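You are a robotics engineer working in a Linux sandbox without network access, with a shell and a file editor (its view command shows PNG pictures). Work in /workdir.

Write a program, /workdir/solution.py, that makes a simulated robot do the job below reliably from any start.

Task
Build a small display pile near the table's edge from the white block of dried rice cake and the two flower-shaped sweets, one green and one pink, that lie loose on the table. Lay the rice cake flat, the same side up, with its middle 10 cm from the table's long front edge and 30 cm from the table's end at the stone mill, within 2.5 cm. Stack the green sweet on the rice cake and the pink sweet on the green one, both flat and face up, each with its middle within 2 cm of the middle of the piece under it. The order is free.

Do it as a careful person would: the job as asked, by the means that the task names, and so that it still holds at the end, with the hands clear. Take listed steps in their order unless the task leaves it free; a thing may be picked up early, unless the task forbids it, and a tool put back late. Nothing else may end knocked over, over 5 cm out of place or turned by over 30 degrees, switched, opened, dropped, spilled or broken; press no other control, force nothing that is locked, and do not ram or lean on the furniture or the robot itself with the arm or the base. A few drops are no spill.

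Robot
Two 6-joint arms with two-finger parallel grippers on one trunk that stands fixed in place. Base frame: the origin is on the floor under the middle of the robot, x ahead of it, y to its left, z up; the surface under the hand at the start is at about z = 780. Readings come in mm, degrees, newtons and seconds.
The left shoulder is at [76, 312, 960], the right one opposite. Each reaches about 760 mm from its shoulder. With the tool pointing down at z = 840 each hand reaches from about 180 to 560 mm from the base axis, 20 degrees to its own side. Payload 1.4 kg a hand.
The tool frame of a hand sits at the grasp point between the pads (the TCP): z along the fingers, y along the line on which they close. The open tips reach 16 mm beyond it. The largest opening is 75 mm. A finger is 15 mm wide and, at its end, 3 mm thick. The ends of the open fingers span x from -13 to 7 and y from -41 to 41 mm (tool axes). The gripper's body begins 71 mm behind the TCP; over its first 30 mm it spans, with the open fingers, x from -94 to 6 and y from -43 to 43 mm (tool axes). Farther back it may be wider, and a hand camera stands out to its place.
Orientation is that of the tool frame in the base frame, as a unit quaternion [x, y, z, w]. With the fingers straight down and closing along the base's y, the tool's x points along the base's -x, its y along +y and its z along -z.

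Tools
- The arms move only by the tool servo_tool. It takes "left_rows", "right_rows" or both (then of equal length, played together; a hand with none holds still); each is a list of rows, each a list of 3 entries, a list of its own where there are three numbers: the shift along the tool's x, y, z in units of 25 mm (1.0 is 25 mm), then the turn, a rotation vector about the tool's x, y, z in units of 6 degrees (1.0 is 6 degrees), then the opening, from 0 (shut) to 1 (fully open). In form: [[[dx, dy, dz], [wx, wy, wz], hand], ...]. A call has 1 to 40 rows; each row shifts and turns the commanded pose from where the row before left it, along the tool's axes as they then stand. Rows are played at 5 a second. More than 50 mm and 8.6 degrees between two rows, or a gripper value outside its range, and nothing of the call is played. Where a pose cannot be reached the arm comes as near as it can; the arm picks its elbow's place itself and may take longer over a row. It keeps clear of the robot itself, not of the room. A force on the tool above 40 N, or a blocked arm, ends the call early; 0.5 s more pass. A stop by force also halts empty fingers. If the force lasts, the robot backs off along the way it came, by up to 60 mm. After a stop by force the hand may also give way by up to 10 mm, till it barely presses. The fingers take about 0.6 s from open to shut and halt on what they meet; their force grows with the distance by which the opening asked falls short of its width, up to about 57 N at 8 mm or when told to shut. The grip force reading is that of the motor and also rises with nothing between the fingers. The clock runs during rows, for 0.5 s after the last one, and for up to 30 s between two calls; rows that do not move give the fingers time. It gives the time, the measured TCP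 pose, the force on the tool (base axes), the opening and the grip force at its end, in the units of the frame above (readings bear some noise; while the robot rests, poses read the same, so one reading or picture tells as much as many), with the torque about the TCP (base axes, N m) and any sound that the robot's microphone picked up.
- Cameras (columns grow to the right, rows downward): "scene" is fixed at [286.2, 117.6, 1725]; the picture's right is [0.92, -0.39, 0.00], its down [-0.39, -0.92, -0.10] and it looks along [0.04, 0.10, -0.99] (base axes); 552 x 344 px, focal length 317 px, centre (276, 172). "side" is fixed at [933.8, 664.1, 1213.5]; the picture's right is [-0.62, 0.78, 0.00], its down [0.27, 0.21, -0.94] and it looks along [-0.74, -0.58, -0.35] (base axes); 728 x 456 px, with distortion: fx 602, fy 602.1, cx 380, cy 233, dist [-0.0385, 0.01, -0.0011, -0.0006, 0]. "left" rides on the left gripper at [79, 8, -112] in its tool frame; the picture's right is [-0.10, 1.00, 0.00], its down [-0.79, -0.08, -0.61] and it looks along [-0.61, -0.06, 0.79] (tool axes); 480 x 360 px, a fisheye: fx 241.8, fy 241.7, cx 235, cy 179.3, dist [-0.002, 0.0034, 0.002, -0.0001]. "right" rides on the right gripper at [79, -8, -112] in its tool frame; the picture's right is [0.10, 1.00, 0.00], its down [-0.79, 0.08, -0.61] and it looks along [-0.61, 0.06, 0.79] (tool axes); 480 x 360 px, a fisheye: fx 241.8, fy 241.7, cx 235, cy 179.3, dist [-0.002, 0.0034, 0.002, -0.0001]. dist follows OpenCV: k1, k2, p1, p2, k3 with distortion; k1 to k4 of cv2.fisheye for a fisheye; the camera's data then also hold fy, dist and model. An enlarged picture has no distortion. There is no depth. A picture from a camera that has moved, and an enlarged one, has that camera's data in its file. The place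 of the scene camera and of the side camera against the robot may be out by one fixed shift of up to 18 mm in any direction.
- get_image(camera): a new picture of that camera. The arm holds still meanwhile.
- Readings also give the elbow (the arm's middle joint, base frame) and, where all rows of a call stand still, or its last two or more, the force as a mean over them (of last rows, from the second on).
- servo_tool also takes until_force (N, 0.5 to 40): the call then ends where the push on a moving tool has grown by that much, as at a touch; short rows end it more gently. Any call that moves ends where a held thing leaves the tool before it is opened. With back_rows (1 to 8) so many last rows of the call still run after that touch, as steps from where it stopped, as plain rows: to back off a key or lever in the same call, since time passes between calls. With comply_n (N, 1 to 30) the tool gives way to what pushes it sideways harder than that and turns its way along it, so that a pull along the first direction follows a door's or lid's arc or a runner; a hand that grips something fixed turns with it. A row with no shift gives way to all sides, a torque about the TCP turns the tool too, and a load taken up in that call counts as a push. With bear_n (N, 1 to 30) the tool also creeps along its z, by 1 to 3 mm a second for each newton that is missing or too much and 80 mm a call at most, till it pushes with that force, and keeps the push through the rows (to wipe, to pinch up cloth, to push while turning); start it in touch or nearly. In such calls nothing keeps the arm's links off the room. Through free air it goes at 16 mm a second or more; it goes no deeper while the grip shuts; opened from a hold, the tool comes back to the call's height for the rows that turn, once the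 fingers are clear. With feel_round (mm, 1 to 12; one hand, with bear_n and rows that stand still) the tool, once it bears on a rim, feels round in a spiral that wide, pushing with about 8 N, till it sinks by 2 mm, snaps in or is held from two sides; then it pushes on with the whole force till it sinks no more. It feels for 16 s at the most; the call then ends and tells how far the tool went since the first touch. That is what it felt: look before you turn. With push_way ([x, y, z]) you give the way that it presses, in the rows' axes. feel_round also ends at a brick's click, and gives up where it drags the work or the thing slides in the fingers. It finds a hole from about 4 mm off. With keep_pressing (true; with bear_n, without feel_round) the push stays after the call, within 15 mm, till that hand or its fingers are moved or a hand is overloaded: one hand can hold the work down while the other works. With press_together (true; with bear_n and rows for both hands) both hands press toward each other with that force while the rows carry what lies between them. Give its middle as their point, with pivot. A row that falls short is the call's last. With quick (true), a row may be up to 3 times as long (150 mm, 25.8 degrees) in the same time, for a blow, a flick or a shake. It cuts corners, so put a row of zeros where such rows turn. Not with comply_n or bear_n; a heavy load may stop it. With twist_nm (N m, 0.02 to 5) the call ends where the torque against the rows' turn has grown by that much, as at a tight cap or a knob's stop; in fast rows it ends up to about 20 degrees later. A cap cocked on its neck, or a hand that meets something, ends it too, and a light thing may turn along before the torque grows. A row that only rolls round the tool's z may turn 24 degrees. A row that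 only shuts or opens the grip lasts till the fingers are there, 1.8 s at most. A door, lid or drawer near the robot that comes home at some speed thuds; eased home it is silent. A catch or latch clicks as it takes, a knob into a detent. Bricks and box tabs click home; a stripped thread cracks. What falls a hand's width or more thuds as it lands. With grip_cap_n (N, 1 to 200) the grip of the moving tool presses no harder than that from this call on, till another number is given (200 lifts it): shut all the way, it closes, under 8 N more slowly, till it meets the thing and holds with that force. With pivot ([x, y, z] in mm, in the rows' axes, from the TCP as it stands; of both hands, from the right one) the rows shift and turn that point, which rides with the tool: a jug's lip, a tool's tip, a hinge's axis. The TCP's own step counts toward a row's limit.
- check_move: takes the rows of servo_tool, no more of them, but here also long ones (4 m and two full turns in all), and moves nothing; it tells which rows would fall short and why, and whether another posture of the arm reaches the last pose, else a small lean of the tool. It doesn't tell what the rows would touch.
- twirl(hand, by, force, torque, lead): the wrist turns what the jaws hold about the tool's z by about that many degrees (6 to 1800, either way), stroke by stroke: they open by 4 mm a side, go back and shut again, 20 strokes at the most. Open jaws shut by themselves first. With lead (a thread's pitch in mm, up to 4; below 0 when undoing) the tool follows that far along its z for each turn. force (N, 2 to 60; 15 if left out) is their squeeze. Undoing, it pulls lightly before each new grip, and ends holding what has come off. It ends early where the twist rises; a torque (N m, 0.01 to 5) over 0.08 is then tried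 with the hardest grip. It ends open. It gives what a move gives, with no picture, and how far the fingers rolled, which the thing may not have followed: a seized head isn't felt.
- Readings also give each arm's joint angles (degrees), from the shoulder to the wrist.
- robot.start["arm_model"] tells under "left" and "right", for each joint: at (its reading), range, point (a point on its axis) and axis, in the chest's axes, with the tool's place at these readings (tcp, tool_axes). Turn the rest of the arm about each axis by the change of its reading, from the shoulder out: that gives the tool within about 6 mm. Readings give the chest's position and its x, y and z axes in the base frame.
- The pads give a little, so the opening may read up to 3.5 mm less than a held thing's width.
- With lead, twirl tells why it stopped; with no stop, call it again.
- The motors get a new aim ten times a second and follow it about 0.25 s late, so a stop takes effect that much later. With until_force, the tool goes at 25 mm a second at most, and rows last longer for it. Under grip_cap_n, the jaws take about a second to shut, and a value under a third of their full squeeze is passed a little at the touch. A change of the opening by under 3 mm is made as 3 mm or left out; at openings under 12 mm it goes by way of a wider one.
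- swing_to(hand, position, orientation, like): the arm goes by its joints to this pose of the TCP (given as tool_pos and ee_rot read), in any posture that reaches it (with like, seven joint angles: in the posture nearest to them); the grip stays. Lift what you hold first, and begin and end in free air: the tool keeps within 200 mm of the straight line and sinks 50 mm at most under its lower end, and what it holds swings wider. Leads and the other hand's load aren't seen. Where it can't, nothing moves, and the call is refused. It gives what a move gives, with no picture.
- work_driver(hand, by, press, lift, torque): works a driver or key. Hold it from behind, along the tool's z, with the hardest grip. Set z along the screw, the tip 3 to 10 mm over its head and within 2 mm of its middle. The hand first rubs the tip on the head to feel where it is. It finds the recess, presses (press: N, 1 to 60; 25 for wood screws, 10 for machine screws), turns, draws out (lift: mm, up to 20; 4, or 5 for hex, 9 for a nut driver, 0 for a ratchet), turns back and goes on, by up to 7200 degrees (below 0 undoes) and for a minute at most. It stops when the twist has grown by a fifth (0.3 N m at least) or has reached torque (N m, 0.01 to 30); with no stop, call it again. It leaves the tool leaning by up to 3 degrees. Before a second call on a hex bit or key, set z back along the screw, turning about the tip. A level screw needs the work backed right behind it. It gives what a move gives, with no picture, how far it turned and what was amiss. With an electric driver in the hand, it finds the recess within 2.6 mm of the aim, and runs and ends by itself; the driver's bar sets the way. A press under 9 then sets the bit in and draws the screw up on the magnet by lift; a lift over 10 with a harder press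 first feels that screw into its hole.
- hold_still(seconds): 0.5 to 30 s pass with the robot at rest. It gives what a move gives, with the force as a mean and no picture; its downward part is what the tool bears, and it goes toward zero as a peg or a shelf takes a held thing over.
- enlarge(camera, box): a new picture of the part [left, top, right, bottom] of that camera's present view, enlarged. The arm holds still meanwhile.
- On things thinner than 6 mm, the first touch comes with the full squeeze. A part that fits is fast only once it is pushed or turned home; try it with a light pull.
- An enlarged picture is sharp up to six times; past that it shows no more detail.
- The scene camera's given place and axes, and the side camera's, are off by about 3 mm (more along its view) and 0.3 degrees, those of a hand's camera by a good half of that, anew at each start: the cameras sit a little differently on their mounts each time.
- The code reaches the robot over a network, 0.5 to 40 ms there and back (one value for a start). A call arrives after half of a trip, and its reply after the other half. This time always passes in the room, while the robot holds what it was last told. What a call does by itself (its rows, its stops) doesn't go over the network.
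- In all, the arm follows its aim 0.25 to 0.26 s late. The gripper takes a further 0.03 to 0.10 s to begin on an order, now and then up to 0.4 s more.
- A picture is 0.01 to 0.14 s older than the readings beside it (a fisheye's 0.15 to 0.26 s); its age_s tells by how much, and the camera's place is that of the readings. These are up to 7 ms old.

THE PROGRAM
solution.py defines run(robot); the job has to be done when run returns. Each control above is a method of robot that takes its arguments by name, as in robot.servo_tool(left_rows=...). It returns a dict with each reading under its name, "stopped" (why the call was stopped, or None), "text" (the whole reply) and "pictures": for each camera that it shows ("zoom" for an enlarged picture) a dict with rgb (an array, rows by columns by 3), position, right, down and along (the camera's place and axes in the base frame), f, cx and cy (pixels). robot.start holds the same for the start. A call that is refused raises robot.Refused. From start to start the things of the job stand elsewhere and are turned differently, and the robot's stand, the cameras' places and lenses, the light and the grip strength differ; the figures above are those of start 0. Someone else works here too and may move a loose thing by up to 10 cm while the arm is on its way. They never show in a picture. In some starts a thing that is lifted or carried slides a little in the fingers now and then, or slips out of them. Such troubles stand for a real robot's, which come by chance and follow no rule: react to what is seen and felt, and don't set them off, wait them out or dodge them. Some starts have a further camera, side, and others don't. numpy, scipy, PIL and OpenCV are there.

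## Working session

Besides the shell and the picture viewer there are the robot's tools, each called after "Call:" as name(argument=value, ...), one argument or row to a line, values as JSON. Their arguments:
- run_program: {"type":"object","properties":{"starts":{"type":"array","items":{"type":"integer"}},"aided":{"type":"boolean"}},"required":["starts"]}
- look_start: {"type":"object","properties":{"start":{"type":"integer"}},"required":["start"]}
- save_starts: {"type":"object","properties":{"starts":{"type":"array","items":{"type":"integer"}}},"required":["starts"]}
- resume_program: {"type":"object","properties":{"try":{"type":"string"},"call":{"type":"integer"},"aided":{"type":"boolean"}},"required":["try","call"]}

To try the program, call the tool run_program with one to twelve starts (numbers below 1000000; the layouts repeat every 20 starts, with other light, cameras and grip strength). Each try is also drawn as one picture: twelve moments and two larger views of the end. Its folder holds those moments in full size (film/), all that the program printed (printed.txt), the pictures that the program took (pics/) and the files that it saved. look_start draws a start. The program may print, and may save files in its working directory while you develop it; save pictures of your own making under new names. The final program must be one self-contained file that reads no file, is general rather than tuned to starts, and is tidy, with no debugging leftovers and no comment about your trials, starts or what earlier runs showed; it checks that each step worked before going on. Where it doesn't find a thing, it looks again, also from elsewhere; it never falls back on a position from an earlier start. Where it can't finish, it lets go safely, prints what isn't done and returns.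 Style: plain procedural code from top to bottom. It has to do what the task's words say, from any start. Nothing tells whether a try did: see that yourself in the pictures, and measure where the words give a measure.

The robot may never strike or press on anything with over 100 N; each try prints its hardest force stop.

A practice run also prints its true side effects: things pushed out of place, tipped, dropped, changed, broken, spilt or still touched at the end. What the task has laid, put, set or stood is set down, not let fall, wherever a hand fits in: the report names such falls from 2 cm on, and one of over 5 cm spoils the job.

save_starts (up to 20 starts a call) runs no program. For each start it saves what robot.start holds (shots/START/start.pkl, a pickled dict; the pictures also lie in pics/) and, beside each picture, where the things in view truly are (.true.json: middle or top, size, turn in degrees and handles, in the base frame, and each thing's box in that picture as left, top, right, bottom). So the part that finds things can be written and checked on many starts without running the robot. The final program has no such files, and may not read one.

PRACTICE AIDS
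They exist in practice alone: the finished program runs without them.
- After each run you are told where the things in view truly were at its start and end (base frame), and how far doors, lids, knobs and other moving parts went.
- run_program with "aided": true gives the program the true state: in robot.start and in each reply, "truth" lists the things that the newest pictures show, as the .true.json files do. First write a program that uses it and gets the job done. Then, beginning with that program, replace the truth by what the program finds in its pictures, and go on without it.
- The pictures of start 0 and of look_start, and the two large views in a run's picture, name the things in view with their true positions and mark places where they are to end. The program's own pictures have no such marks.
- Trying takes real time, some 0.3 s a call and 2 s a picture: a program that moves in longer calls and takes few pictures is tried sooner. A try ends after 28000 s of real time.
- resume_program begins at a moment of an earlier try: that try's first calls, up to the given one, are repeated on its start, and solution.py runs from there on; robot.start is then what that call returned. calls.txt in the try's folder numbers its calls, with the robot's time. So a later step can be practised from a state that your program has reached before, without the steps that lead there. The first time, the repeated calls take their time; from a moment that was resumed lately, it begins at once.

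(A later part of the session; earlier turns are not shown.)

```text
right t 33.9 cmd [549.4 -97.4 914.2] err [ -4.1  -1.9 -18.8] [-0.7  1.7 -0. ] F [-0.4, 0.3, -1.5] [22.4, 48.8, 0.0, 55.1, 52.8, 89.8, -0.5] None
right t 35.6 cmd [434.3 -15.7 925.1] err [ 0.6 -3.3  0.6] [-0.2 -0.5  0. ] F [5.6, 4.9, 1.4] [37.0, 42.0, 0.0, 58.8, 64.6, 86.1, -16.6] None
right t 36.8 cmd [434.3 -15.7 865.1] err [ 4.3  1.2 14.4] [ 0.7 -1.4  0.1] F [0.0, -1.1, 1.6] [37.1, 42.5, 0.0, 68.5, 53.0, 85.9, -16.5] None
right t 38.0 cmd [434.3 -15.7 830.1] err [1.8 1.2 0.7] [ 0.1 -0.3  0.1] F [-0.4, 0.1, 2.2] [37.2, 45.8, 0.0, 74.0, 45.5, 85.7, -16.4] None
right t 39.4 cmd [434.3 -15.7 915.1] err [ -1.3  -1.7 -16.7] [-1.1  1.4  0.2] F [1.8, 1.9, -0.8] [37.1, 44.3, 0.0, 60.9, 62.3, 85.6, -16.5] None
right t 40.4 cmd [433.  -17.4 930. ] err [0.5 1.  6.2] [ 0.4 -0.5  0. ] F [-1.8, -2.4, -1.6] [37.2, 44.6, 0.0, 51.8, 70.5, 85.6, -16.5] None
right t 44.3 cmd [ 280. -520. 1000.] err [-5.7  0.2 -0.7] [ 0.4 -0.3  0.1] F [-3.6, 2.6, -2.8] [-45.8, 17.8, 0.0, 79.5, 82.7, 89.6, -0.9] None

start 3: the program ran to its end; ended at 36 s after 39 calls; force stops 0; side effects: none; picture: runs/003_start3/film.png
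truly, at the start (base frame, mm): dried rice cake middle [521.0, 207.0, 787.0], turned -140.0 degrees; table front strip top [460.0, 380.0, 780.0], turned -90.0 degrees; pressed sugar sweet middle [552.0, 53.0, 786.0], turned -15.0 degrees; pressed sugar sweet middle [340.0, 149.0, 786.0], turned -179.0 degrees; teaspoon middle [615.0, 180.0, 787.0], turned -84.0 degrees; wooden paddle middle [625.0, 382.0, 784.0], turned -86.0 degrees; tin lid middle [680.0, -70.0, 859.0], turned -98.0 degrees; soybean tin middle [680.0, -70.0, 822.0], turned -98.0 degrees; kitchen timer dial middle [710.0, 290.0, 828.0], turned to 0.0 degrees (shut 0.0, open 355.0)
truly, at the end (base frame, mm): dried rice cake middle [452.0, 257.0, 787.0], turned -149.0 degrees; table front strip top [460.0, 380.0, 780.0], turned -90.0 degrees; pressed sugar sweet middle [552.0, 53.0, 786.0], turned -15.0 degrees; pressed sugar sweet middle [340.0, 149.0, 786.0], turned -179.0 degrees; wooden paddle middle [625.0, 382.0, 784.0], turned -86.0 degrees
truly, parts that move: kitchen timer dial turns from 0 (shut) to 355 (open) degrees: 0 at the start, 0 to 0 on the way, 0 at the end; induction plate heat dial turns from 210 (shut) to 0 (open) degrees: 210 at the start, 210 to 210 on the way, 210 at the end
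 [ 0.4 -0.1  0. ] F [-3.0, -3.4, -2.9] [-45.2, 17.6, 0.0, 78.9, 83.1, 90.2, -0.2] None
right t 8.2 cmd [ 410. -200. 1010.] err [ -45.9 -106.3   -3. ] [ -0.5  -2.1 -14.5] F [-6.1, 0.0, -4.0] [-3.0, 19.8, 0.0, 75.7, 87.3, 89.6, 11.4] None
right t 9.5 cmd [ 450. -200.  980.] err [-11.4 -10.7   2. ] [ 0.7 -0.   0.3] F [-9.3, -1.2, -4.5] [9.8, 37.0, 0.0, 55.0, 87.8, 89.3, 29.5] None
right t 10.3 cmd [ 390. -170. 1060.] err [ 48.7 -40.3 -77.9] [ -0.9  -9.9 -19.8] F [0.2, -0.7, 1.0] [9.8, 36.9, 0.0, 55.1, 87.7, 89.3, 29.6] None
right t 13.1 cmd [ 280. -520. 1000.] err [2.2 4.3 2.3] [-0.5  0.1 -0. ] F [-2.5, 3.1, -1.8] [-44.0, 18.2, 0.0, 78.3, 83.3, 90.4, 1.1] None
left t 16.2 cmd [517.5 204.1 926.1] err [1.5 0.6 0.6] [-0.6 -0.1 -0.5] F [-7.3, 2.3, -1.7] [11.6, 44.2, 0.0, 54.5, 71.6, 101.0, 50.3] None
left t 17.3 cmd [517.5 204.1 866.1] err [3.3 0.9 5.4] [-0.4 -0.5 -0.1] F [0.2, 0.0, 2.3] [11.6, 44.5, 0.0, 66.5, 58.9, 101.4, 50.6] None
left t 18.6 cmd [517.5 204.1 831.1] err [ 1.6  1.2 -0.3] [ 0.2 -0.1  0.4] F [0.8, 0.1, 1.2] [11.8, 46.7, 0.0, 72.0, 51.8, 101.9, 51.1] None
left t 20.0 cmd [517.5 204.1 916.1] err [ -4.   -2.7 -13.8] [0.5 1.8 0.1] F [-3.1, 1.4, -3.1] [12.4, 45.3, 0.0, 58.0, 69.3, 101.9, 51.6] None
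left t 22.5 cmd [546.2  54.6 924.2] err [-0.6  3.2 13.7] [ 0.1 -1.1  0.6] F [-4.4, 2.3, -0.8] [27.4, 53.5, 0.0, 37.4, 63.6, 96.0, 11.6] None
left t 23.8 cmd [546.2  54.6 864.2] err [ 3.6 -3.   4.6] [-0.6 -1.1 -0. ] F [-3.5, 2.0, 1.1] [27.6, 53.3, 0.0, 53.6, 47.5, 95.3, 11.4] None
left t 25.0 cmd [546.2  54.6 829.2] err [-2.5 -0.2 -1.6] [ 0.3  0.6 -0.1] F [-9.4, 5.8, -0.3] [27.6, 55.2, 0.0, 58.9, 42.1, 95.2, 11.3] None
left t 26.4 cmd [546.2  54.6 914.2] err [ -1.   -0.1 -13.7] [ 0.4  1.2 -0.1] F [2.8, -1.0, -0.4] [27.4, 55.7, 0.0, 41.4, 59.7, 94.9, 11.2] None
left t 28.6 cmd [337.2 150.9 925.6] err [ 6.  -0.2  1.3] [-0.3 -0.9  0.2] F [5.6, -2.2, 1.8] [28.3, 12.8, 0.0, 101.6, 56.7, 89.3, -6.4] None
left t 29.7 cmd [337.2 150.9 865.6] err [-3.1  1.7  6.5] [-0.3 -0.2 -0.1] F [0.4, 0.8, 1.0] [28.6, 14.9, 0.0, 111.9, 44.9, 89.0, -6.4] None
left t 30.9 cmd [337.2 150.9 830.6] err [-1.   0.8  0.5] [-0.3 -0.2 -0.1] F [-0.5, -0.4, 1.7] [28.6, 19.6, 0.0, 116.2, 36.1, 89.0, -6.4] None
left t 32.3 cmd [337.2 150.9 915.6] err [ -1.4   0.8 -10.4] [ 0.7  1.3 -0.1] F [0.1, 0.8, -1.7] [28.7, 14.6, 0.0, 104.5, 54.5, 89.0, -6.4] None
left t 35.5 cmd [ 280.  520. 1000.] err [ 2.  -3.6  6.4] [-0.1 -1.  -0.5] F [-2.8, -3.1, -1.2] [-44.7, 17.9, 0.0, 77.6, 83.7, 89.2, -0.1] None

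start 5: the program ran to its end; ended at 45 s after 40 calls; force stops 0; side effects: none; picture: runs/003_start5/film.png
truly, at the start (base frame, mm): dried rice cake middle [317.0, 81.0, 787.0], turned -128.0 degrees; table front strip top [360.0, 280.0, 780.0], turned -90.0 degrees; pressed sugar sweet middle [418.0, 31.0, 786.0], turned -58.0 degrees; pressed sugar sweet middle [387.0, -108.0, 786.0], turned 152.0 degrees; teaspoon middle [515.0, 80.0, 787.0], turned -84.0 degrees; tin lid middle [580.0, -170.0, 859.0], turned -98.0 degrees; wooden paddle middle [525.0, 282.0, 784.0], turned -86.0 degrees; kitchen timer dial middle [610.0, 190.0, 828.0], turned to 0.0 degrees (shut 0.0, open 355.0); soybean tin middle [580.0, -170.0, 822.0], turned -98.0 degrees; kitchen timer middle [610.0, 190.0, 797.0], turned -90.0 degrees; tin lid middle [580.0, -380.0, 859.0], turned -98.0 degrees; induction plate heat dial middle [689.0, 40.0, 817.0], turned to 210.0 degrees (shut 210.0, open 0.0); soybean flour tin middle [580.0, -380.0, 822.0], turned -98.0 degrees; tin lid middle [605.0, 360.0, 859.0], turned -98.0 degrees; matcha tin middle [605.0, 360.0, 822.0], turned -98.0 degrees
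truly, at the end (base frame, mm): dried rice cake middle [317.0, 81.0, 787.0], turned -128.0 degrees; table front strip top [360.0, 280.0, 780.0], turned -90.0 degrees; pressed sugar sweet middle [418.0, 31.0, 786.0], turned -58.0 degrees; pressed sugar sweet middle [387.0, -108.0, 786.0], turned 152.0 degrees; tin lid middle [580.0, -380.0, 859.0], turned -98.0 degrees; soybean flour tin middle [580.0, -380.0, 822.0], turned -98.0 degrees; tin lid middle [605.0, 360.0, 859.0], turned -98.0 degrees; matcha tin middle [605.0, 360.0, 822.0], turned -98.0 degrees; wooden paddle middle [525.0, 282.0, 784.0], turned -86.0 degrees; kitchen scale middle [665.0, 520.0, 789.0], turned -87.0 degrees
truly, parts that move: kitchen timer dial turns from 0 (shut) to 355 (open) degrees: 0 at the start, 0 to 0 on the way, 0 at the end; induction plate heat dial turns from 210 (shut) to 0 (open) degrees: 210 at the start, 210 to 210 on the way, 210 at the end; kitchen scale tare button slides from 0 (shut) to 2 (open) mm: -0 at the start, -0 to -0 on the way, -0 at the end
[ 0.3 -1.1 -0.4] F [-2.4, -1.5, -1.3] [-0.7, 9.1, 0.0, 88.7, 86.1, 89.8, -0.4] None
right t 9.9 cmd [ 350. -300.  980.] err [-2.6  1.   3. ] [0.1 0.6 0.7] F [2.2, 1.2, 2.4] [-2.4, 13.0, 0.0, 89.5, 78.1, 90.0, 16.9] None
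right t 10.9 cmd [ 290. -270. 1060.] err [ 39.2 -17.7 -54.8] [ -1.4  -5.8 -11.9] F [-0.5, -0.8, -2.6] [0.5, 12.8, 0.0, 85.4, 85.9, 89.9, 12.5] None
right t 13.1 cmd [ 280. -520. 1000.] err [-5.6  1.   6.4] [0.1 0.8 0.4] F [-4.1, 3.8, -3.0] [-45.2, 18.5, 0.0, 77.1, 85.1, 90.5, -0.6] None
left t 18.8 cmd [319.1  83.7 926.6] err [-1.5  3.6  1. ] [-0.   0.3  0.4] F [-2.5, 3.4, -1.3] [42.9, 14.6, 0.0, 99.0, 65.8, 81.8, -84.5] None
left t 20.0 cmd [319.1  83.7 866.6] err [ 3.1 -3.2  4.3] [-0.5 -0.4 -0.1] F [0.2, 0.8, 2.0] [43.2, 18.9, 0.0, 106.7, 53.1, 81.8, -84.8] None
left t 21.2 cmd [319.1  83.7 831.6] err [-0.8 -1.   0.1] [-0.5 -0.2 -0. ] F [0.3, -0.1, 1.8] [43.4, 22.1, 0.0, 112.2, 44.6, 81.9, -84.6] None
left t 22.6 cmd [319.1  83.7 916.6] err [-2.6  1.3 -9.7] [ 1.1  1.3 -0.2] F [-0.7, 1.8, -1.3] [43.3, 17.1, 0.0, 100.6, 63.4, 81.9, -84.7] None
left t 26.5 cmd [413.8  32.7 925.1] err [-1.  -2.4  8.4] [-0.8 -0.9 -0.8] F [-5.0, 3.3, -1.6] [37.4, 34.1, 0.0, 70.0, 60.2, 93.6, 14.1] None
left t 27.7 cmd [413.8  32.7 865.1] err [ 2.3 -1.4  3.3] [-0.2 -0.3  0.1] F [1.4, -1.0, 2.1] [37.1, 37.4, 0.0, 79.7, 48.1, 93.9, 14.6] None
left t 28.9 cmd [413.8  32.7 830.1] err [0.3 0.3 1.4] [0.3 0.1 0.2] F [-0.5, -0.2, 2.2] [37.1, 39.8, 0.0, 84.3, 41.7, 94.1, 14.7] None
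left t 30.3 cmd [413.8  32.7 915.1] err [ -2.4   2.5 -13.4] [1.1 1.3 0.1] F [-0.5, 0.2, -2.2] [37.0, 36.5, 0.0, 73.3, 57.3, 93.9, 14.7] None
left t 34.0 cmd [ 280.  520. 1000.] err [-0.1 -1.6 -1.3] [-0.7 -1.   0.4] F [-2.9, -3.2, -2.7] [-45.5, 18.1, 0.0, 79.2, 82.4, 88.8, -0.1] None
right t 37.4 cmd [ 383.7 -111.1  925.1] err [-0.  -1.7  1. ] [ 0.2 -0.  -0.5] F [-4.4, -1.7, -0.8] [29.9, 18.8, 0.0, 94.2, 52.3, 86.2, -13.0] None
right t 38.5 cmd [ 383.7 -111.1  865.1] err [3.5 1.5 4.7] [ 0.4 -0.4  0.1] F [0.7, -0.9, 2.3] [30.1, 22.6, 0.0, 102.1, 40.2, 86.2, -13.6] None
right t 39.7 cmd [ 383.7 -111.1  830.1] err [0.7 0.6 0.1] [-0.  -0.3  0.1] F [-0.1, -1.2, 2.1] [30.3, 25.9, 0.0, 107.2, 32.0, 86.6, -13.4] None
right t 41.1 cmd [ 383.7 -111.1  915.1] err [ -3.8  -1.8 -10.7] [-0.9  1.4  0.2] F [-0.1, -1.4, -1.8] [30.3, 20.6, 0.0, 96.6, 49.9, 86.5, -13.4] None
right t 44.5 cmd [ 280. -520. 1000.] err [1.8 0.8 1.2] [ 0.6 -1.   0.7] F [-3.8, 3.8, -2.0] [-45.1, 18.6, 0.0, 78.0, 83.1, 88.9, -0.8] None

start 8: the program ran to its end; ended at 42 s after 40 calls; force stops 0; side effects: none; picture: runs/003_start8/film.png
truly, at the start (base frame, mm): dried rice cake middle [293.0, 203.0, 787.0], turned -71.0 degrees; table front strip top [360.0, 380.0, 780.0], turned -90.0 degrees; pressed sugar sweet middle [427.0, 69.0, 786.0], turned 169.0 degrees; pressed sugar sweet middle [279.0, 2.0, 786.0], turned -119.0 degrees; teaspoon middle [515.0, 180.0, 787.0], turned -84.0 degrees; wooden paddle middle [525.0, 382.0, 784.0], turned -86.0 degrees; kitchen timer dial middle [610.0, 290.0, 828.0], turned to 0.0 degrees (shut 0.0, open 355.0); kitchen timer middle [610.0, 290.0, 797.0], turned -90.0 degrees; tin lid middle [605.0, 460.0, 859.0], turned -98.0 degrees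; tin lid middle [580.0, -70.0, 859.0], turned -98.0 degrees; matcha tin middle [605.0, 460.0, 822.0], turned -98.0 degrees; soybean tin middle [580.0, -70.0, 822.0], turned -98.0 degrees; induction plate heat dial middle [689.0, 140.0, 817.0], turned to 210.0 degrees (shut 210.0, open 0.0); tin lid middle [580.0, -280.0, 859.0], turned -98.0 degrees; kitchen scale tare button middle [582.0, 560.0, 799.0], slid to -0.0 (shut 0.0, open 2.0); soybean flour tin middle [580.0, -280.0, 822.0], turned -98.0 degrees
truly, at the end (base frame, mm): dried rice cake middle [275.0, 125.0, 787.0], turned -77.0 degrees; table front strip top [360.0, 380.0, 780.0], turned -90.0 degrees; pressed sugar sweet middle [427.0, 69.0, 786.0], turned 169.0 degrees; pressed sugar sweet middle [279.0, 2.0, 786.0], turned -119.0 degrees; tin lid middle [605.0, 460.0, 859.0], turned -98.0 degrees; kitchen scale tare button middle [582.0, 560.0, 799.0], slid to -0.0 (shut 0.0, open 2.0); wooden paddle middle [525.0, 382.0, 784.0], turned -86.0 degrees; matcha tin middle [605.0, 460.0, 822.0], turned -98.0 degrees; tin lid middle [580.0, -280.0, 859.0], turned -98.0 degrees; soybean flour tin middle [580.0, -280.0, 822.0], turned -98.0 degrees; kitchen timer dial middle [610.0, 290.0, 828.0], turned to 0.0 degrees (shut 0.0, open 355.0)
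truly, parts that move: kitchen timer dial turns from 0 (shut) to 355 (open) degrees: 0 at the start, 0 to 0 on the way, 0 at the end; induction plate heat dial turns from 210 (shut) to 0 (open) degrees: 210 at the start, 210 to 210 on the way, 210 at the end; kitchen scale tare button slides from 0 (shut) to 2 (open) mm: -0 at the start, -0 to -0 on the way, -0 at the end
1 -2.8  0.8] [ 0.7 -0.2  0.3] F [-4.5, -1.4, -2.5] [17.3, 12.3, 0.0, 84.9, 87.1, 87.9, 16.9] None
right t 10.0 cmd [ 350. -200.  980.] err [-0.6  1.9  4.5] [0.3 0.3 0.4] F [-0.4, -0.6, 1.8] [14.6, 15.6, 0.0, 85.8, 78.8, 89.7, 34.2] None
right t 10.9 cmd [ 290. -170. 1060.] err [ 35.4 -19.3 -50.3] [ -1.5  -5.7 -12.3] F [-3.6, -0.8, -3.0] [17.6, 15.7, 0.0, 80.8, 87.6, 88.7, 29.9] None
right t 13.7 cmd [ 280. -520. 1000.] err [ 2.7  2.2 -0.5] [-0.1 -0.3 -0. ] F [-2.4, 3.1, -2.0] [-44.5, 18.5, 0.0, 78.5, 82.7, 89.9, 0.5] None
left t 17.8 cmd [291.9 206.2 926.6] err [-0.4  0.5  4.7] [-0.6 -0.   0.4] F [-0.3, 1.1, 1.0] [25.0, -2.7, 0.0, 117.4, 59.4, 83.8, -45.2] None
left t 18.9 cmd [291.9 206.2 866.6] err [ 1.5 -2.3  2.1] [-0.6 -0.3 -0.1] F [-1.3, 2.6, 0.3] [25.5, 2.3, 0.0, 127.5, 44.2, 84.0, -45.3] None
left t 20.1 cmd [291.9 206.2 831.6] err [-0.9 -0.8 -0.5] [-0.2 -0.  -0.4] F [0.4, 1.3, 1.6] [25.6, 6.6, 0.0, 132.7, 35.0, 84.1, -45.6] None
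left t 21.4 cmd [291.9 206.2 916.6] err [-1.5  1.  -6.5] [ 0.3  0.9 -0.4] F [0.0, 0.4, -1.6] [25.4, -0.8, 0.0, 120.6, 55.6, 84.2, -45.7] None
left t 23.4 cmd [423.9  72.3 925.1] err [0.5 1.  6.6] [-0.2 -0.5 -0.1] F [-4.2, 2.6, -1.6] [31.9, 31.1, 0.0, 75.2, 58.8, 86.3, -14.6] None
left t 24.5 cmd [423.9  72.3 865.1] err [ 2.7 -1.6  3.9] [-0.3 -0.7  0. ] F [3.2, -0.9, 1.9] [32.0, 33.8, 0.0, 85.3, 45.6, 86.3, -14.5] None
left t 25.6 cmd [423.9  72.3 830.1] err [-0.9  0.4 -0. ] [0.4 0.1 0.2] F [-1.6, 0.7, 1.5] [32.1, 36.7, 0.0, 89.8, 39.1, 86.5, -14.2] None
left t 27.0 cmd [423.9  72.3 915.1] err [ -0.3   1.  -12.8] [0.7 0.9 0.2] F [-4.4, 2.9, -2.3] [32.0, 33.2, 0.0, 78.5, 55.0, 86.4, -14.4] None
left t 30.5 cmd [ 280.  520. 1000.] err [ 1.9 -1.5  2.9] [-0.3 -0.7 -0.3] F [-2.6, -2.6, -1.5] [-45.0, 18.5, 0.0, 77.7, 83.5, 89.2, -0.3] None
right t 34.4 cmd [276.8  -2.  925.1] err [-6.8 -2.4  4.5] [ 0.6  0.6 -0.1] F [-2.6, -3.7, -1.0] [54.2, 16.2, 0.0, 96.8, 52.0, 87.5, -6.2] None
right t 35.5 cmd [276.8  -2.  865.1] err [2.9 4.6 4.9] [ 0.7 -0.2  0.3] F [-1.1, 0.8, 1.7] [53.9, 21.5, 0.0, 103.7, 39.2, 87.8, -7.1] None
right t 36.7 cmd [276.8  -2.  830.1] err [0.4 0.1 0.1] [-0.2  0.1  0.2] F [0.2, 1.7, 1.7] [53.9, 24.9, 0.0, 108.7, 31.6, 88.1, -7.0] None
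right t 38.0 cmd [276.8  -2.  915.1] err [ -0.9  -2.  -11.6] [-1.1  0.4  0. ] F [2.1, 0.7, -1.2] [54.1, 19.2, 0.0, 98.8, 48.2, 88.5, -6.8] None
right t 42.0 cmd [ 280. -520. 1000.] err [0.1 1.5 2.3] [ 0.4 -1.   0.2] F [-3.9, 2.7, -2.1] [-45.2, 18.2, 0.0, 78.3, 83.1, 89.0, -0.4] None

start 10: the program ran to its end; ended at 41 s after 40 calls; force stops 0; side effects: none; picture: runs/003_start10/film.png
truly, at the start (base frame, mm): dried rice cake middle [260.0, 99.0, 787.0], turned -34.0 degrees; table front strip top [360.0, 330.0, 780.0], turned -90.0 degrees; pressed sugar sweet middle [375.0, -5.0, 786.0], turned 86.0 degrees; pressed sugar sweet middle [248.0, 20.0, 786.0], turned 172.0 degrees; teaspoon middle [515.0, 130.0, 787.0], turned -84.0 degrees; tin lid middle [580.0, -120.0, 859.0], turned -98.0 degrees; wooden paddle middle [525.0, 332.0, 784.0], turned -86.0 degrees; kitchen timer dial middle [610.0, 240.0, 828.0], turned to 0.0 degrees (shut 0.0, open 355.0); tin lid middle [580.0, -330.0, 859.0], turned -98.0 degrees; soybean tin middle [580.0, -120.0, 822.0], turned -98.0 degrees; kitchen timer middle [610.0, 240.0, 797.0], turned -90.0 degrees; soybean flour tin middle [580.0, -330.0, 822.0], turned -98.0 degrees; tin lid middle [605.0, 410.0, 859.0], turned -98.0 degrees; induction plate heat dial middle [689.0, 90.0, 817.0], turned to 210.0 degrees (shut 210.0, open 0.0); matcha tin middle [605.0, 410.0, 822.0], turned -98.0 degrees; small dish middle [708.0, -230.0, 792.0], turned -90.0 degrees
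truly, at the end (base frame, mm): dried rice cake middle [298.0, 165.0, 787.0], turned -22.0 degrees; table front strip top [360.0, 330.0, 780.0], turned -90.0 degrees; pressed sugar sweet middle [375.0, -5.0, 786.0], turned 86.0 degrees; pressed sugar sweet middle [248.0, 20.0, 786.0], turned 172.0 degrees; tin lid middle [605.0, 410.0, 859.0], turned -98.0 degrees; tin lid middle [580.0, -330.0, 859.0], turned -98.0 degrees; wooden paddle middle [525.0, 332.0, 784.0], turned -86.0 degrees; matcha tin middle [605.0, 410.0, 822.0], turned -98.0 degrees; soybean flour tin middle [580.0, -330.0, 822.0], turned -98.0 degrees
truly, parts that move: kitchen timer dial turns from 0 (shut) to 355 (open) degrees: 0 at the start, 0 to 0 on the way, 0 at the end; induction plate heat dial turns from 210 (shut) to 0 (open) degrees: 210 at the start, 210 to 210 on the way, 210 at the end; kitchen scale tare button slides from 0 (shut) to 2 (open) mm: -0 at the start, -0 to -0 on the way, -0 at the end
.] err [ 1.5 -0.2  2.8] [ 0.3 -0.3 -0. ] F [-4.1, -1.6, -2.0] [9.0, 10.5, 0.0, 86.7, 87.4, 88.9, 8.9] None
right t 9.7 cmd [ 350. -250.  980.] err [-0.8  1.2  3.3] [ 0.2 -0.   0.7] F [1.2, 1.0, 2.0] [6.2, 13.1, 0.0, 89.2, 77.6, 89.7, 25.5] None
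right t 10.7 cmd [ 290. -220. 1060.] err [ 33.7 -18.  -50.6] [ -1.4  -5.1 -11.8] F [-4.9, -1.0, -3.4] [9.3, 13.1, 0.0, 84.2, 87.3, 89.0, 21.1] None
right t 13.3 cmd [ 280. -520. 1000.] err [-1.5  2.2  2.2] [ 0.1 -0.3  0.2] F [-2.5, 3.3, -1.8] [-45.0, 18.0, 0.0, 78.5, 83.3, 89.7, -0.2] None
left t 16.7 cmd [257.2 100.9 926.6] err [-0.4  2.1  2.7] [-0.8  0.4  0.1] F [-2.1, 3.2, -0.5] [43.8, 4.3, 0.0, 110.8, 56.7, 90.5, 9.9] None
left t 17.8 cmd [257.2 100.9 866.6] err [ 3.3 -3.8  4.4] [-0.6 -0.5 -0.1] F [0.0, 0.0, 1.9] [44.5, 9.3, 0.0, 119.1, 43.0, 91.4, 10.3] None
left t 19.1 cmd [257.2 100.9 831.6] err [0.5 0.2 1.2] [ 0.3 -0.1 -0. ] F [0.6, 0.0, 2.3] [44.6, 13.4, 0.0, 124.1, 34.8, 91.7, 10.4] None
left t 20.5 cmd [257.2 100.9 916.6] err [-0.9  3.  -8.4] [ 1.1  0.8 -0.1] F [-0.6, 0.8, -2.1] [44.4, 6.7, 0.0, 113.3, 53.5, 91.7, 10.1] None
left t 23.9 cmd [ 280.  520. 1000.] err [-2.5 -1.5 -0.6] [-0.4 -1.  -0.3] F [-4.4, -5.0, -4.0] [-45.5, 17.6, 0.0, 79.7, 82.3, 89.0, -0.8] None
right t 27.6 cmd [372.1  -8.5 925.1] err [ 1.5 -2.2  3.7] [ 0.6 -0.2 -0.3] F [-7.6, -5.7, -3.0] [42.5, 30.3, 0.0, 77.1, 57.2, 87.8, -6.8] None
right t 28.8 cmd [372.1  -8.5 865.1] err [0.3 0.7 4.1] [ 0.2 -0.   0.3] F [0.4, 0.4, 1.4] [43.0, 33.3, 0.0, 86.1, 45.7, 88.1, -6.9] None
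right t 30.0 cmd [372.1  -8.5 830.1] err [-0.9  1.1 -0.1] [0.  0.1 0.2] F [1.3, -0.5, 1.4] [43.2, 36.2, 0.0, 90.9, 38.1, 88.1, -6.8] None
right t 31.4 cmd [372.1  -8.5 915.1] err [ -2.9  -0.1 -16.1] [-1.   1.1 -0.2] F [0.9, 0.8, -1.4] [43.3, 32.6, 0.0, 80.1, 53.8, 88.3, -6.3] None
right t 33.0 cmd [246.   15.9 925.1] err [2.3 0.1 4.9] [ 0.1 -0.4  0.3] F [3.0, 4.1, 0.4] [59.4, 17.2, 0.0, 95.4, 52.2, 89.0, -4.8] None
right t 34.1 cmd [246.   15.9 865.1] err [0.2 1.7 8.7] [ 0.8 -0.6 -0.1] F [0.6, -0.6, 2.1] [59.7, 19.7, 0.0, 105.3, 39.0, 89.1, -4.2] None
right t 35.4 cmd [246.   15.9 830.1] err [-0.7 -0.  -0.5] [ 0.1 -0.1 -0.2] F [-0.2, 0.5, 1.0] [59.6, 24.2, 0.0, 109.9, 30.8, 89.0, -4.1] None
right t 36.8 cmd [246.   15.9 915.1] err [-1.5 -1.7 -8.5] [-1.1  0.6 -0. ] F [1.0, 3.2, -2.0] [59.6, 18.8, 0.0, 98.6, 48.9, 88.9, -4.3] None
right t 40.8 cmd [ 280. -520. 1000.] err [ 1.3  1.7 -0.2] [ 0.4 -0.4  0.3] F [-3.7, 3.5, -2.6] [-44.9, 18.6, 0.0, 78.3, 83.0, 89.4, -0.2] None

start 11: the program ran to its end; ended at 37 s after 39 calls; force stops 0; side effects: none; picture: runs/003_start11/film.png
truly, at the start (base frame, mm): dried rice cake middle [325.0, 133.0, 787.0], turned 91.0 degrees; table front strip top [360.0, 380.0, 780.0], turned -90.0 degrees; pressed sugar sweet middle [375.0, 51.0, 786.0], turned -82.0 degrees; pressed sugar sweet middle [248.0, 38.0, 786.0], turned 133.0 degrees; teaspoon middle [515.0, 180.0, 787.0], turned -84.0 degrees; tin lid middle [580.0, -70.0, 859.0], turned -98.0 degrees; wooden paddle middle [525.0, 382.0, 784.0], turned -86.0 degrees; kitchen timer dial middle [610.0, 290.0, 828.0], turned to 0.0 degrees (shut 0.0, open 355.0); soybean tin middle [580.0, -70.0, 822.0], turned -98.0 degrees; kitchen timer middle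 [610.0, 290.0, 797.0], turned -90.0 degrees; tin lid middle [580.0, -280.0, 859.0], turned -98.0 degrees; soybean flour tin middle [580.0, -280.0, 822.0], turned -98.0 degrees; induction plate heat dial middle [689.0, 140.0, 817.0], turned to 210.0 degrees (shut 210.0, open 0.0); tin lid middle [605.0, 460.0, 859.0], turned -98.0 degrees; matcha tin middle [605.0, 460.0, 822.0], turned -98.0 degrees; small dish middle [708.0, -180.0, 792.0], turned -90.0 degrees
truly, at the end (base frame, mm): dried rice cake middle [325.0, 133.0, 787.0], turned 91.0 degrees; table front strip top [360.0, 380.0, 780.0], turned -90.0 degrees; pressed sugar sweet middle [375.0, 51.0, 786.0], turned -82.0 degrees; pressed sugar sweet middle [248.0, 38.0, 786.0], turned 133.0 degrees; wooden paddle middle [525.0, 382.0, 784.0], turned -86.0 degrees; tin lid middle [580.0, -280.0, 859.0], turned -98.0 degrees; soybean flour tin middle [580.0, -280.0, 822.0], turned -98.0 degrees; kitchen timer dial middle [610.0, 290.0, 828.0], turned to 0.0 degrees (shut 0.0, open 355.0)
truly, parts that move: kitchen timer dial turns from 0 (shut) to 355 (open) degrees: 0 at the start, 0 to 0 on the way, 0 at the end; induction plate heat dial turns from 210 (shut) to 0 (open) degrees: 210 at the start, 210 to 210 on the way, 210 at the end; kitchen scale tare button slides from 0 (shut) to 2 (open) mm: -0 at the start, -0 to -0 on the way, -0 at the end
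0.] err [-2.2 -0.7  1.4] [0.1 0.3 0.3] F [-3.2, -2.5, -1.6] [-45.0, 18.4, 0.0, 78.3, 83.4, 90.3, 0.3] None
right t 8.9 cmd [ 310. -200. 1010.] err [-2.3 -1.4  1.5] [ 0.3 -0.2 -0. ] F [-4.0, -0.9, -3.3] [17.8, 12.3, 0.0, 84.9, 87.4, 88.3, 17.7] None
right t 10.2 cmd [ 350. -200.  980.] err [0.5 3.1 3.7] [ 0.4 -0.3  0.5] F [-1.4, 1.1, 0.8] [14.7, 15.3, 0.0, 86.4, 78.0, 89.6, 34.2] None
right t 11.1 cmd [ 290. -170. 1060.] err [ 35.4 -18.4 -51.8] [ -1.5  -5.7 -12.1] F [-2.3, -0.4, -1.7] [17.6, 15.7, 0.0, 81.1, 87.3, 88.7, 29.7] None
right t 14.0 cmd [ 280. -520. 1000.] err [ 0.1  3.2 -0.4] [0.1 0.3 0.3] F [-0.8, 2.2, -0.2] [-44.5, 18.5, 0.0, 78.6, 83.2, 90.1, 0.2] None
left t 18.7 cmd [324.9 136.4 926.6] err [-1.4  3.5 -0.4] [ 0.1 -0.   0.1] F [2.2, -1.2, 1.2] [34.4, 10.2, 0.0, 104.8, 60.4, 83.5, -54.3] None
left t 19.8 cmd [324.9 136.4 866.6] err [ 5.8 -3.5  4.2] [-0.4 -0.9 -0.3] F [-0.3, 0.8, 1.7] [34.8, 14.8, 0.0, 112.2, 47.2, 83.6, -54.2] None
left t 20.9 cmd [324.9 136.4 831.6] err [-0.4 -0.1  0.2] [-0.  -0.  -0.2] F [0.0, 0.7, 2.0] [34.8, 18.3, 0.0, 117.6, 39.4, 83.5, -54.1] None
left t 22.3 cmd [324.9 136.4 916.6] err [-3.4  2.2 -9.9] [0.8 1.3 0.3] F [-1.3, 1.1, -2.0] [34.7, 12.3, 0.0, 106.8, 57.7, 83.4, -53.8] None
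left t 24.4 cmd [371.9  54.3 925.1] err [-1.2 -0.9  7.3] [-0.8 -0.4 -0.4] F [-3.0, 2.5, -1.7] [38.3, 22.9, 0.0, 87.1, 54.3, 87.6, -7.7] None
left t 25.5 cmd [371.9  54.3 865.1] err [ 1.7 -2.1  4.6] [-0.6 -0.6  0. ] F [-1.5, 1.1, 1.5] [38.3, 26.6, 0.0, 96.4, 41.3, 87.9, -7.5] None
left t 26.7 cmd [371.9  54.3 830.1] err [ 0.7 -0.2 -1.4] [0.2 0.1 0.3] F [-0.7, 0.4, 1.9] [38.2, 30.6, 0.0, 100.2, 34.5, 88.2, -7.2] None
left t 28.1 cmd [371.9  54.3 915.1] err [-0.9  2.2 -9.2] [1.2 1.1 0.2] F [-0.3, 0.0, -1.7] [38.1, 25.8, 0.0, 88.9, 52.1, 88.2, -7.5] None
left t 29.6 cmd [245.7  40.5 925.6] err [ 2.4 -4.1  2.3] [-1.  -0.5 -0.1] F [3.1, -2.7, 0.3] [53.9, 13.4, 0.0, 100.6, 57.1, 90.7, 6.7] None
left t 30.7 cmd [245.7  40.5 865.6] err [-1.4  2.1  4.9] [-0.4 -0.3 -0.1] F [0.2, -0.1, 0.7] [54.0, 15.9, 0.0, 110.9, 44.7, 91.0, 6.8] None
left t 31.8 cmd [245.7  40.5 830.6] err [ 0.5 -0.5  1.2] [-0.2 -0.2 -0.2] F [0.5, 0.0, 2.1] [54.0, 20.7, 0.0, 114.4, 36.7, 91.0, 6.9] None
left t 33.2 cmd [245.7  40.5 915.6] err [-2.   2.4 -9. ] [ 1.4  0.9 -0.2] F [-1.4, 2.6, -1.8] [54.0, 15.2, 0.0, 103.3, 55.2, 91.0, 6.8] None
left t 36.7 cmd [ 280.  520. 1000.] err [-2.2 -2.7  1.9] [-0.5 -0.9 -0.1] F [-4.4, -5.5, -3.5] [-45.4, 17.6, 0.0, 79.2, 82.9, 89.0, -0.5] None

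start 12: the program ran to its end; ended at 44 s after 40 calls; force stops 0; side effects: none; picture: runs/003_start12/film.png
truly, at the start (base frame, mm): dried rice cake middle [419.0, 202.0, 787.0], turned -102.0 degrees; table front strip top [410.0, 330.0, 780.0], turned -90.0 degrees; pressed sugar sweet middle [533.0, 2.0, 786.0], turned 68.0 degrees; pressed sugar sweet middle [386.0, 6.0, 786.0], turned -39.0 degrees; teaspoon middle [565.0, 130.0, 787.0], turned -84.0 degrees; wooden paddle middle [575.0, 332.0, 784.0], turned -86.0 degrees; tin lid middle [630.0, -120.0, 859.0], turned -98.0 degrees; soybean tin middle [630.0, -120.0, 822.0], turned -98.0 degrees; kitchen timer dial middle [660.0, 240.0, 828.0], turned to 0.0 degrees (shut 0.0, open 355.0); tin lid middle [630.0, -330.0, 859.0], turned -98.0 degrees; kitchen timer middle [660.0, 240.0, 797.0], turned -90.0 degrees; soybean flour tin middle [630.0, -330.0, 822.0], turned -98.0 degrees; tin lid middle [655.0, 410.0, 859.0], turned -98.0 degrees; matcha tin middle [655.0, 410.0, 822.0], turned -98.0 degrees; induction plate heat dial middle [739.0, 90.0, 817.0], turned to 210.0 degrees (shut 210.0, open 0.0); kitchen scale tare button middle [632.0, 510.0, 799.0], slid to -0.0 (shut 0.0, open 2.0)
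truly, at the end (base frame, mm): dried rice cake middle [419.0, 202.0, 787.0], turned -102.0 degrees; table front strip top [410.0, 330.0, 780.0], turned -90.0 degrees; pressed sugar sweet middle [533.0, 2.0, 786.0], turned 68.0 degrees; pressed sugar sweet middle [386.0, 6.0, 786.0], turned -39.0 degrees; wooden paddle middle [575.0, 332.0, 784.0], turned -86.0 degrees; tin lid middle [630.0, -330.0, 859.0], turned -98.0 degrees; soybean flour tin middle [630.0, -330.0, 822.0], turned -98.0 degrees
truly, parts that move: kitchen timer dial turns from 0 (shut) to 355 (open) degrees: 0 at the start, 0 to 0 on the way, 0 at the end; induction plate heat dial turns from 210 (shut) to 0 (open) degrees: 210 at the start, 210 to 210 on the way, 210 at the end; kitchen scale tare button slides from 0 (shut) to 2 (open) mm: -0 at the start, -0 to -0 on the way, -0 at the end
4.5 -41.1  -1.4] [ 0.2 -1.  -6.5] F [-3.7, -0.4, -1.3] [0.3, 16.6, 0.0, 79.8, 87.5, 89.3, 6.8] None
right t 9.3 cmd [ 400. -250.  980.] err [-0.2  0.3  1. ] [ 0.1  0.3 -0. ] F [-3.7, -0.4, -1.1] [5.2, 25.2, 0.0, 73.4, 81.6, 89.8, 25.3] None
right t 10.3 cmd [ 340. -220. 1060.] err [ 43.4 -23.2 -63.6] [ -1.6  -6.6 -14.7] F [-1.9, -1.1, -1.9] [6.9, 25.2, 0.0, 70.6, 87.4, 89.5, 21.6] None
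right t 12.8 cmd [ 280. -520. 1000.] err [1.  1.6 1.6] [-0.1 -0.6  0.1] F [-3.6, 2.9, -1.8] [-44.8, 18.2, 0.0, 78.5, 82.9, 89.7, 0.1] None
left t 18.0 cmd [419.9 206.4 926.1] err [-0.6 -1.3  1.9] [-0.5 -0.4  0.3] F [-2.4, 1.6, -0.3] [14.5, 21.8, 0.0, 89.0, 67.8, 74.6, -87.0] None
left t 19.1 cmd [419.9 206.4 866.1] err [ 0.9 -4.2  4.1] [-0.3 -0.3 -0.1] F [0.4, -0.1, 1.1] [15.0, 25.3, 0.0, 97.6, 55.9, 74.7, -87.0] None
left t 20.3 cmd [419.9 206.4 831.1] err [-1.5 -1.3  0.2] [-0.3  0.3 -0.4] F [-2.0, -0.1, 1.3] [14.6, 28.6, 0.0, 102.1, 49.0, 74.7, -87.7] None
left t 21.6 cmd [419.9 206.4 916.1] err [ -3.8  -0.4 -10.6] [ 0.2  1.6 -0.1] F [1.4, -0.4, -2.6] [14.6, 23.9, 0.0, 91.3, 65.7, 74.8, -87.4] None
left t 26.8 cmd [ 280.  520. 1000.] err [ 0.1 -0.6  5.3] [ 0.6 -1.6 -0.2] F [-2.1, -2.9, -1.9] [-45.3, 17.3, 0.0, 78.5, 82.6, 89.2, -0.4] None
right t 30.7 cmd [527.9  -1.2 924.2] err [0.2 0.3 1.2] [ 0.6  0.5 -0.5] F [4.4, 2.5, -1.3] [32.4, 63.7, 0.0, 20.5, 70.9, 89.7, 1.1] None
right t 31.8 cmd [527.9  -1.2 864.2] err [-3.2 -1.9 -6.7] [-0.3  1.  -0.2] F [8.3, 5.2, 0.1] [32.5, 57.2, 0.0, 48.4, 50.4, 90.1, 0.7] None
right t 32.8 cmd [527.9  -1.2 829.2] err [1.2 0.1 4.8] [ 0.3 -0.5  0.1] F [4.2, 3.1, 1.2] [32.5, 57.2, 0.0, 54.2, 43.0, 90.2, 0.4] None
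right t 34.2 cmd [527.9  -1.2 914.2] err [1.  1.1 5.3] [ 0.7 -1.4  0.2] F [-4.2, -3.8, -0.7] [32.7, 57.1, 0.0, 34.9, 61.4, 90.4, 0.3] None
right t 35.9 cmd [382.2   3.5 925.1] err [-1.4 -1.3 -7. ] [-0.7  1.   0.2] F [3.3, 4.0, 0.1] [43.2, 35.8, 0.0, 70.6, 59.9, 92.4, 9.6] None
right t 37.0 cmd [382.2   3.5 865.1] err [ 2.6  2.2 13.6] [ 0.5 -0.8 -0.2] F [0.6, 0.4, 2.1] [43.3, 36.1, 0.0, 79.4, 48.8, 92.9, 10.1] None
right t 38.2 cmd [382.2   3.5 830.1] err [-0.  -0.7 -0.2] [-0.1 -0.1 -0.2] F [-0.2, 0.7, 1.4] [43.3, 39.3, 0.0, 85.6, 40.2, 92.8, 10.2] None
right t 39.5 cmd [382.2   3.5 915.1] err [ -1.5  -2.4 -13.3] [-1.2  1.   0.1] F [0.7, -0.2, -0.9] [43.3, 36.3, 0.0, 73.6, 56.9, 92.7, 9.8] None
right t 43.5 cmd [ 280. -520. 1000.] err [-0.7  1.3 -2.9] [ 0.8 -0.8 -0. ] F [-1.8, 0.8, -0.7] [-45.5, 18.3, 0.0, 79.4, 82.3, 88.9, -0.5] None

start 15: the program ran to its end; ended at 40 s after 40 calls; force stops 0; side effects: none; picture: runs/003_start15/film.png
truly, at the start (base frame, mm): dried rice cake middle [407.0, 151.0, 787.0], turned 59.0 degrees; table front strip top [360.0, 330.0, 780.0], turned -90.0 degrees; pressed sugar sweet middle [467.0, -80.0, 786.0], turned 37.0 degrees; pressed sugar sweet middle [269.0, 16.0, 786.0], turned -159.0 degrees; teaspoon middle [515.0, 130.0, 787.0], turned -84.0 degrees; tin lid middle [580.0, -120.0, 859.0], turned -98.0 degrees; wooden paddle middle [525.0, 332.0, 784.0], turned -86.0 degrees; kitchen timer dial middle [610.0, 240.0, 828.0], turned to 0.0 degrees (shut 0.0, open 355.0); soybean tin middle [580.0, -120.0, 822.0], turned -98.0 degrees; kitchen timer middle [610.0, 240.0, 797.0], turned -90.0 degrees; tin lid middle [580.0, -330.0, 859.0], turned -98.0 degrees; soybean flour tin middle [580.0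, -330.0, 822.0], turned -98.0 degrees; induction plate heat dial middle [689.0, 90.0, 817.0], turned to 210.0 degrees (shut 210.0, open 0.0); tin lid middle [605.0, 410.0, 859.0], turned -98.0 degrees; matcha tin middle [605.0, 410.0, 822.0], turned -98.0 degrees
truly, at the end (base frame, mm): dried rice cake middle [407.0, 151.0, 787.0], turned 59.0 degrees; table front strip top [360.0, 330.0, 780.0], turned -90.0 degrees; pressed sugar sweet middle [467.0, -80.0, 786.0], turned 37.0 degrees; pressed sugar sweet middle [269.0, 16.0, 786.0], turned -159.0 degrees; tin lid middle [580.0, -330.0, 859.0], turned -98.0 degrees; soybean flour tin middle [580.0, -330.0, 822.0], turned -98.0 degrees; wooden paddle middle [525.0, 332.0, 784.0], turned -86.0 degrees; matcha tin middle [605.0, 410.0, 822.0], turned -98.0 degrees; kitchen scale middle [665.0, 570.0, 789.0], turned -87.0 degrees
truly, parts that move: kitchen timer dial turns from 0 (shut) to 355 (open) degrees: 0 at the start, 0 to 0 on the way, 0 at the end; induction plate heat dial turns from 210 (shut) to 0 (open) degrees: 210 at the start, 210 to 210 on the way, 210 at the end; kitchen scale tare button slides from 0 (shut) to 2 (open) mm: -0 at the start, -0 to -0 on the way, -0 at the end
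5.1 -3.9  0.3] [ 0.4 -1.9  0.3] F [-2.6, -0.1, -2.8] [8.4, 9.7, 0.0, 87.8, 85.5, 89.2, 8.1] None
right t 9.8 cmd [ 350. -250.  980.] err [-5.7  0.6  4.1] [0.2 1.2 0.2] F [0.5, -0.1, 1.5] [6.0, 13.3, 0.0, 89.0, 78.9, 89.6, 25.9] None
right t 10.7 cmd [ 290. -220. 1060.] err [ 42.6 -19.2 -53.8] [ -1.2  -7.  -13.4] F [-4.2, -0.2, -4.5] [8.7, 13.3, 0.0, 84.3, 85.3, 89.1, 22.1] None
right t 13.3 cmd [ 280. -520. 1000.] err [-6.   2.1  5.2] [-0.3  1.6  0.4] F [-4.4, 4.7, -3.9] [-44.7, 18.4, 0.0, 77.6, 84.9, 91.4, -0.2] None
left t 16.4 cmd [404.7 147.1 926.1] err [-2.5  0.9 -0.1] [-0.8 -0.2 -0.4] F [-7.2, 4.3, -1.4] [23.7, 22.1, 0.0, 89.0, 66.3, 104.2, 82.0] None
left t 17.5 cmd [404.7 147.1 866.1] err [ 2.3 -0.6  3.1] [-0.1  0.   0.1] F [-0.5, 1.2, 0.5] [23.9, 26.6, 0.0, 95.9, 55.7, 104.8, 82.8] None
left t 18.6 cmd [404.7 147.1 831.1] err [0.9 0.2 1.1] [-0.2 -0.   0.2] F [0.5, -0.1, 1.2] [23.9, 29.3, 0.0, 100.8, 47.9, 104.8, 82.8] None
left t 20.0 cmd [404.7 147.1 916.1] err [ -2.9   1.9 -11.6] [0.7 1.3 0.1] F [1.8, 0.0, -1.3] [24.0, 24.6, 0.0, 90.5, 64.5, 105.0, 82.8] None
left t 23.1 cmd [ 280.  520. 1000.] err [-1.5 -1.4  4.9] [ 0.6 -0.9 -0.1] F [-3.6, -3.6, -2.8] [-45.1, 17.4, 0.0, 78.6, 83.0, 89.8, -0.2] None
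right t 26.8 cmd [463.4 -82.7 925.1] err [ 0.1 -1.2  3.1] [ 0.5  0.3 -0.5] F [0.2, -0.7, -0.6] [28.0, 39.0, 0.0, 63.2, 62.9, 87.3, -8.2] None
right t 27.9 cmd [463.4 -82.7 865.1] err [1.7 1.  2.1] [ 0.6 -0.1  0.3] F [2.3, 1.7, 1.5] [28.2, 40.6, 0.0, 74.5, 49.8, 87.2, -8.6] None
right t 29.1 cmd [463.4 -82.7 830.1] err [-1.   0.3  0.6] [-0.2  0.1  0.1] F [0.4, 0.5, 1.3] [28.4, 42.8, 0.0, 79.4, 43.2, 87.8, -8.5] None
right t 30.4 cmd [463.4 -82.7 915.1] err [ -4.   -1.4 -14. ] [-0.8  1.5  0.3] F [-0.6, 0.0, -1.2] [28.4, 40.1, 0.0, 67.5, 59.3, 87.8, -8.6] None
right t 32.5 cmd [266.5  12.2 925.1] err [2.5 0.3 2.5] [ 0.  -0.6 -0.1] F [4.1, 5.8, 1.4] [56.4, 18.9, 0.0, 93.7, 52.1, 90.2, -0.6] None
right t 33.7 cmd [266.5  12.2 865.1] err [1.8 2.  8.3] [ 0.8 -0.6 -0. ] F [1.1, 1.7, 1.6] [56.5, 21.5, 0.0, 102.9, 39.5, 90.0, -0.5] None
right t 34.8 cmd [266.5  12.2 830.1] err [-0.7 -0.1  0.4] [ 0.2 -0.2  0. ] F [-0.7, -0.3, 1.2] [56.6, 25.4, 0.0, 107.9, 31.3, 90.0, -0.4] None
right t 36.2 cmd [266.5  12.2 915.1] err [ -1.8  -2.3 -11.4] [-1.3  0.9  0.2] F [0.5, -0.4, -1.6] [56.6, 20.7, 0.0, 96.6, 49.2, 89.9, -0.5] None
right t 40.1 cmd [ 280. -520. 1000.] err [-2.1  3.   0.5] [ 0.8 -1.   0.1] F [-2.9, 3.7, -2.3] [-45.5, 17.7, 0.0, 79.3, 82.8, 88.7, -0.6] None

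start 17: the program ran to its end; ended at 48 s after 41 calls; force stops 0; side effects: none; picture: runs/003_start17/film.png
truly, at the start (base frame, mm): dried rice cake middle [257.0, 144.0, 787.0], turned -81.0 degrees; table front strip top [360.0, 280.0, 780.0], turned -90.0 degrees; pressed sugar sweet middle [419.0, -1.0, 786.0], turned 132.0 degrees; pressed sugar sweet middle [277.0, 58.0, 786.0], turned -104.0 degrees; teaspoon middle [515.0, 80.0, 787.0], turned -84.0 degrees; wooden paddle middle [525.0, 282.0, 784.0], turned -86.0 degrees; kitchen timer dial middle [610.0, 190.0, 828.0], turned to 0.0 degrees (shut 0.0, open 355.0); tin lid middle [580.0, -170.0, 859.0], turned -98.0 degrees; kitchen timer middle [610.0, 190.0, 797.0], turned -90.0 degrees; soybean tin middle [580.0, -170.0, 822.0], turned -98.0 degrees; tin lid middle [605.0, 360.0, 859.0], turned -98.0 degrees; matcha tin middle [605.0, 360.0, 822.0], turned -98.0 degrees; induction plate heat dial middle [689.0, 40.0, 817.0], turned to 210.0 degrees (shut 210.0, open 0.0); tin lid middle [580.0, -380.0, 859.0], turned -98.0 degrees; soybean flour tin middle [580.0, -380.0, 822.0], turned -98.0 degrees; kitchen scale tare button middle [582.0, 460.0, 799.0], slid to -0.0 (shut 0.0, open 2.0)
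truly, at the end (base frame, mm): dried rice cake middle [257.0, 144.0, 787.0], turned -81.0 degrees; table front strip top [360.0, 280.0, 780.0], turned -90.0 degrees; pressed sugar sweet middle [419.0, -1.0, 786.0], turned 132.0 degrees; pressed sugar sweet middle [277.0, 58.0, 786.0], turned -104.0 degrees; tin lid middle [580.0, -380.0, 859.0], turned -98.0 degrees; soybean flour tin middle [580.0, -380.0, 822.0], turned -98.0 degrees; tin lid middle [605.0, 360.0, 859.0], turned -98.0 degrees; matcha tin middle [605.0, 360.0, 822.0], turned -98.0 degrees; wooden paddle middle [525.0, 282.0, 784.0], turned -86.0 degrees
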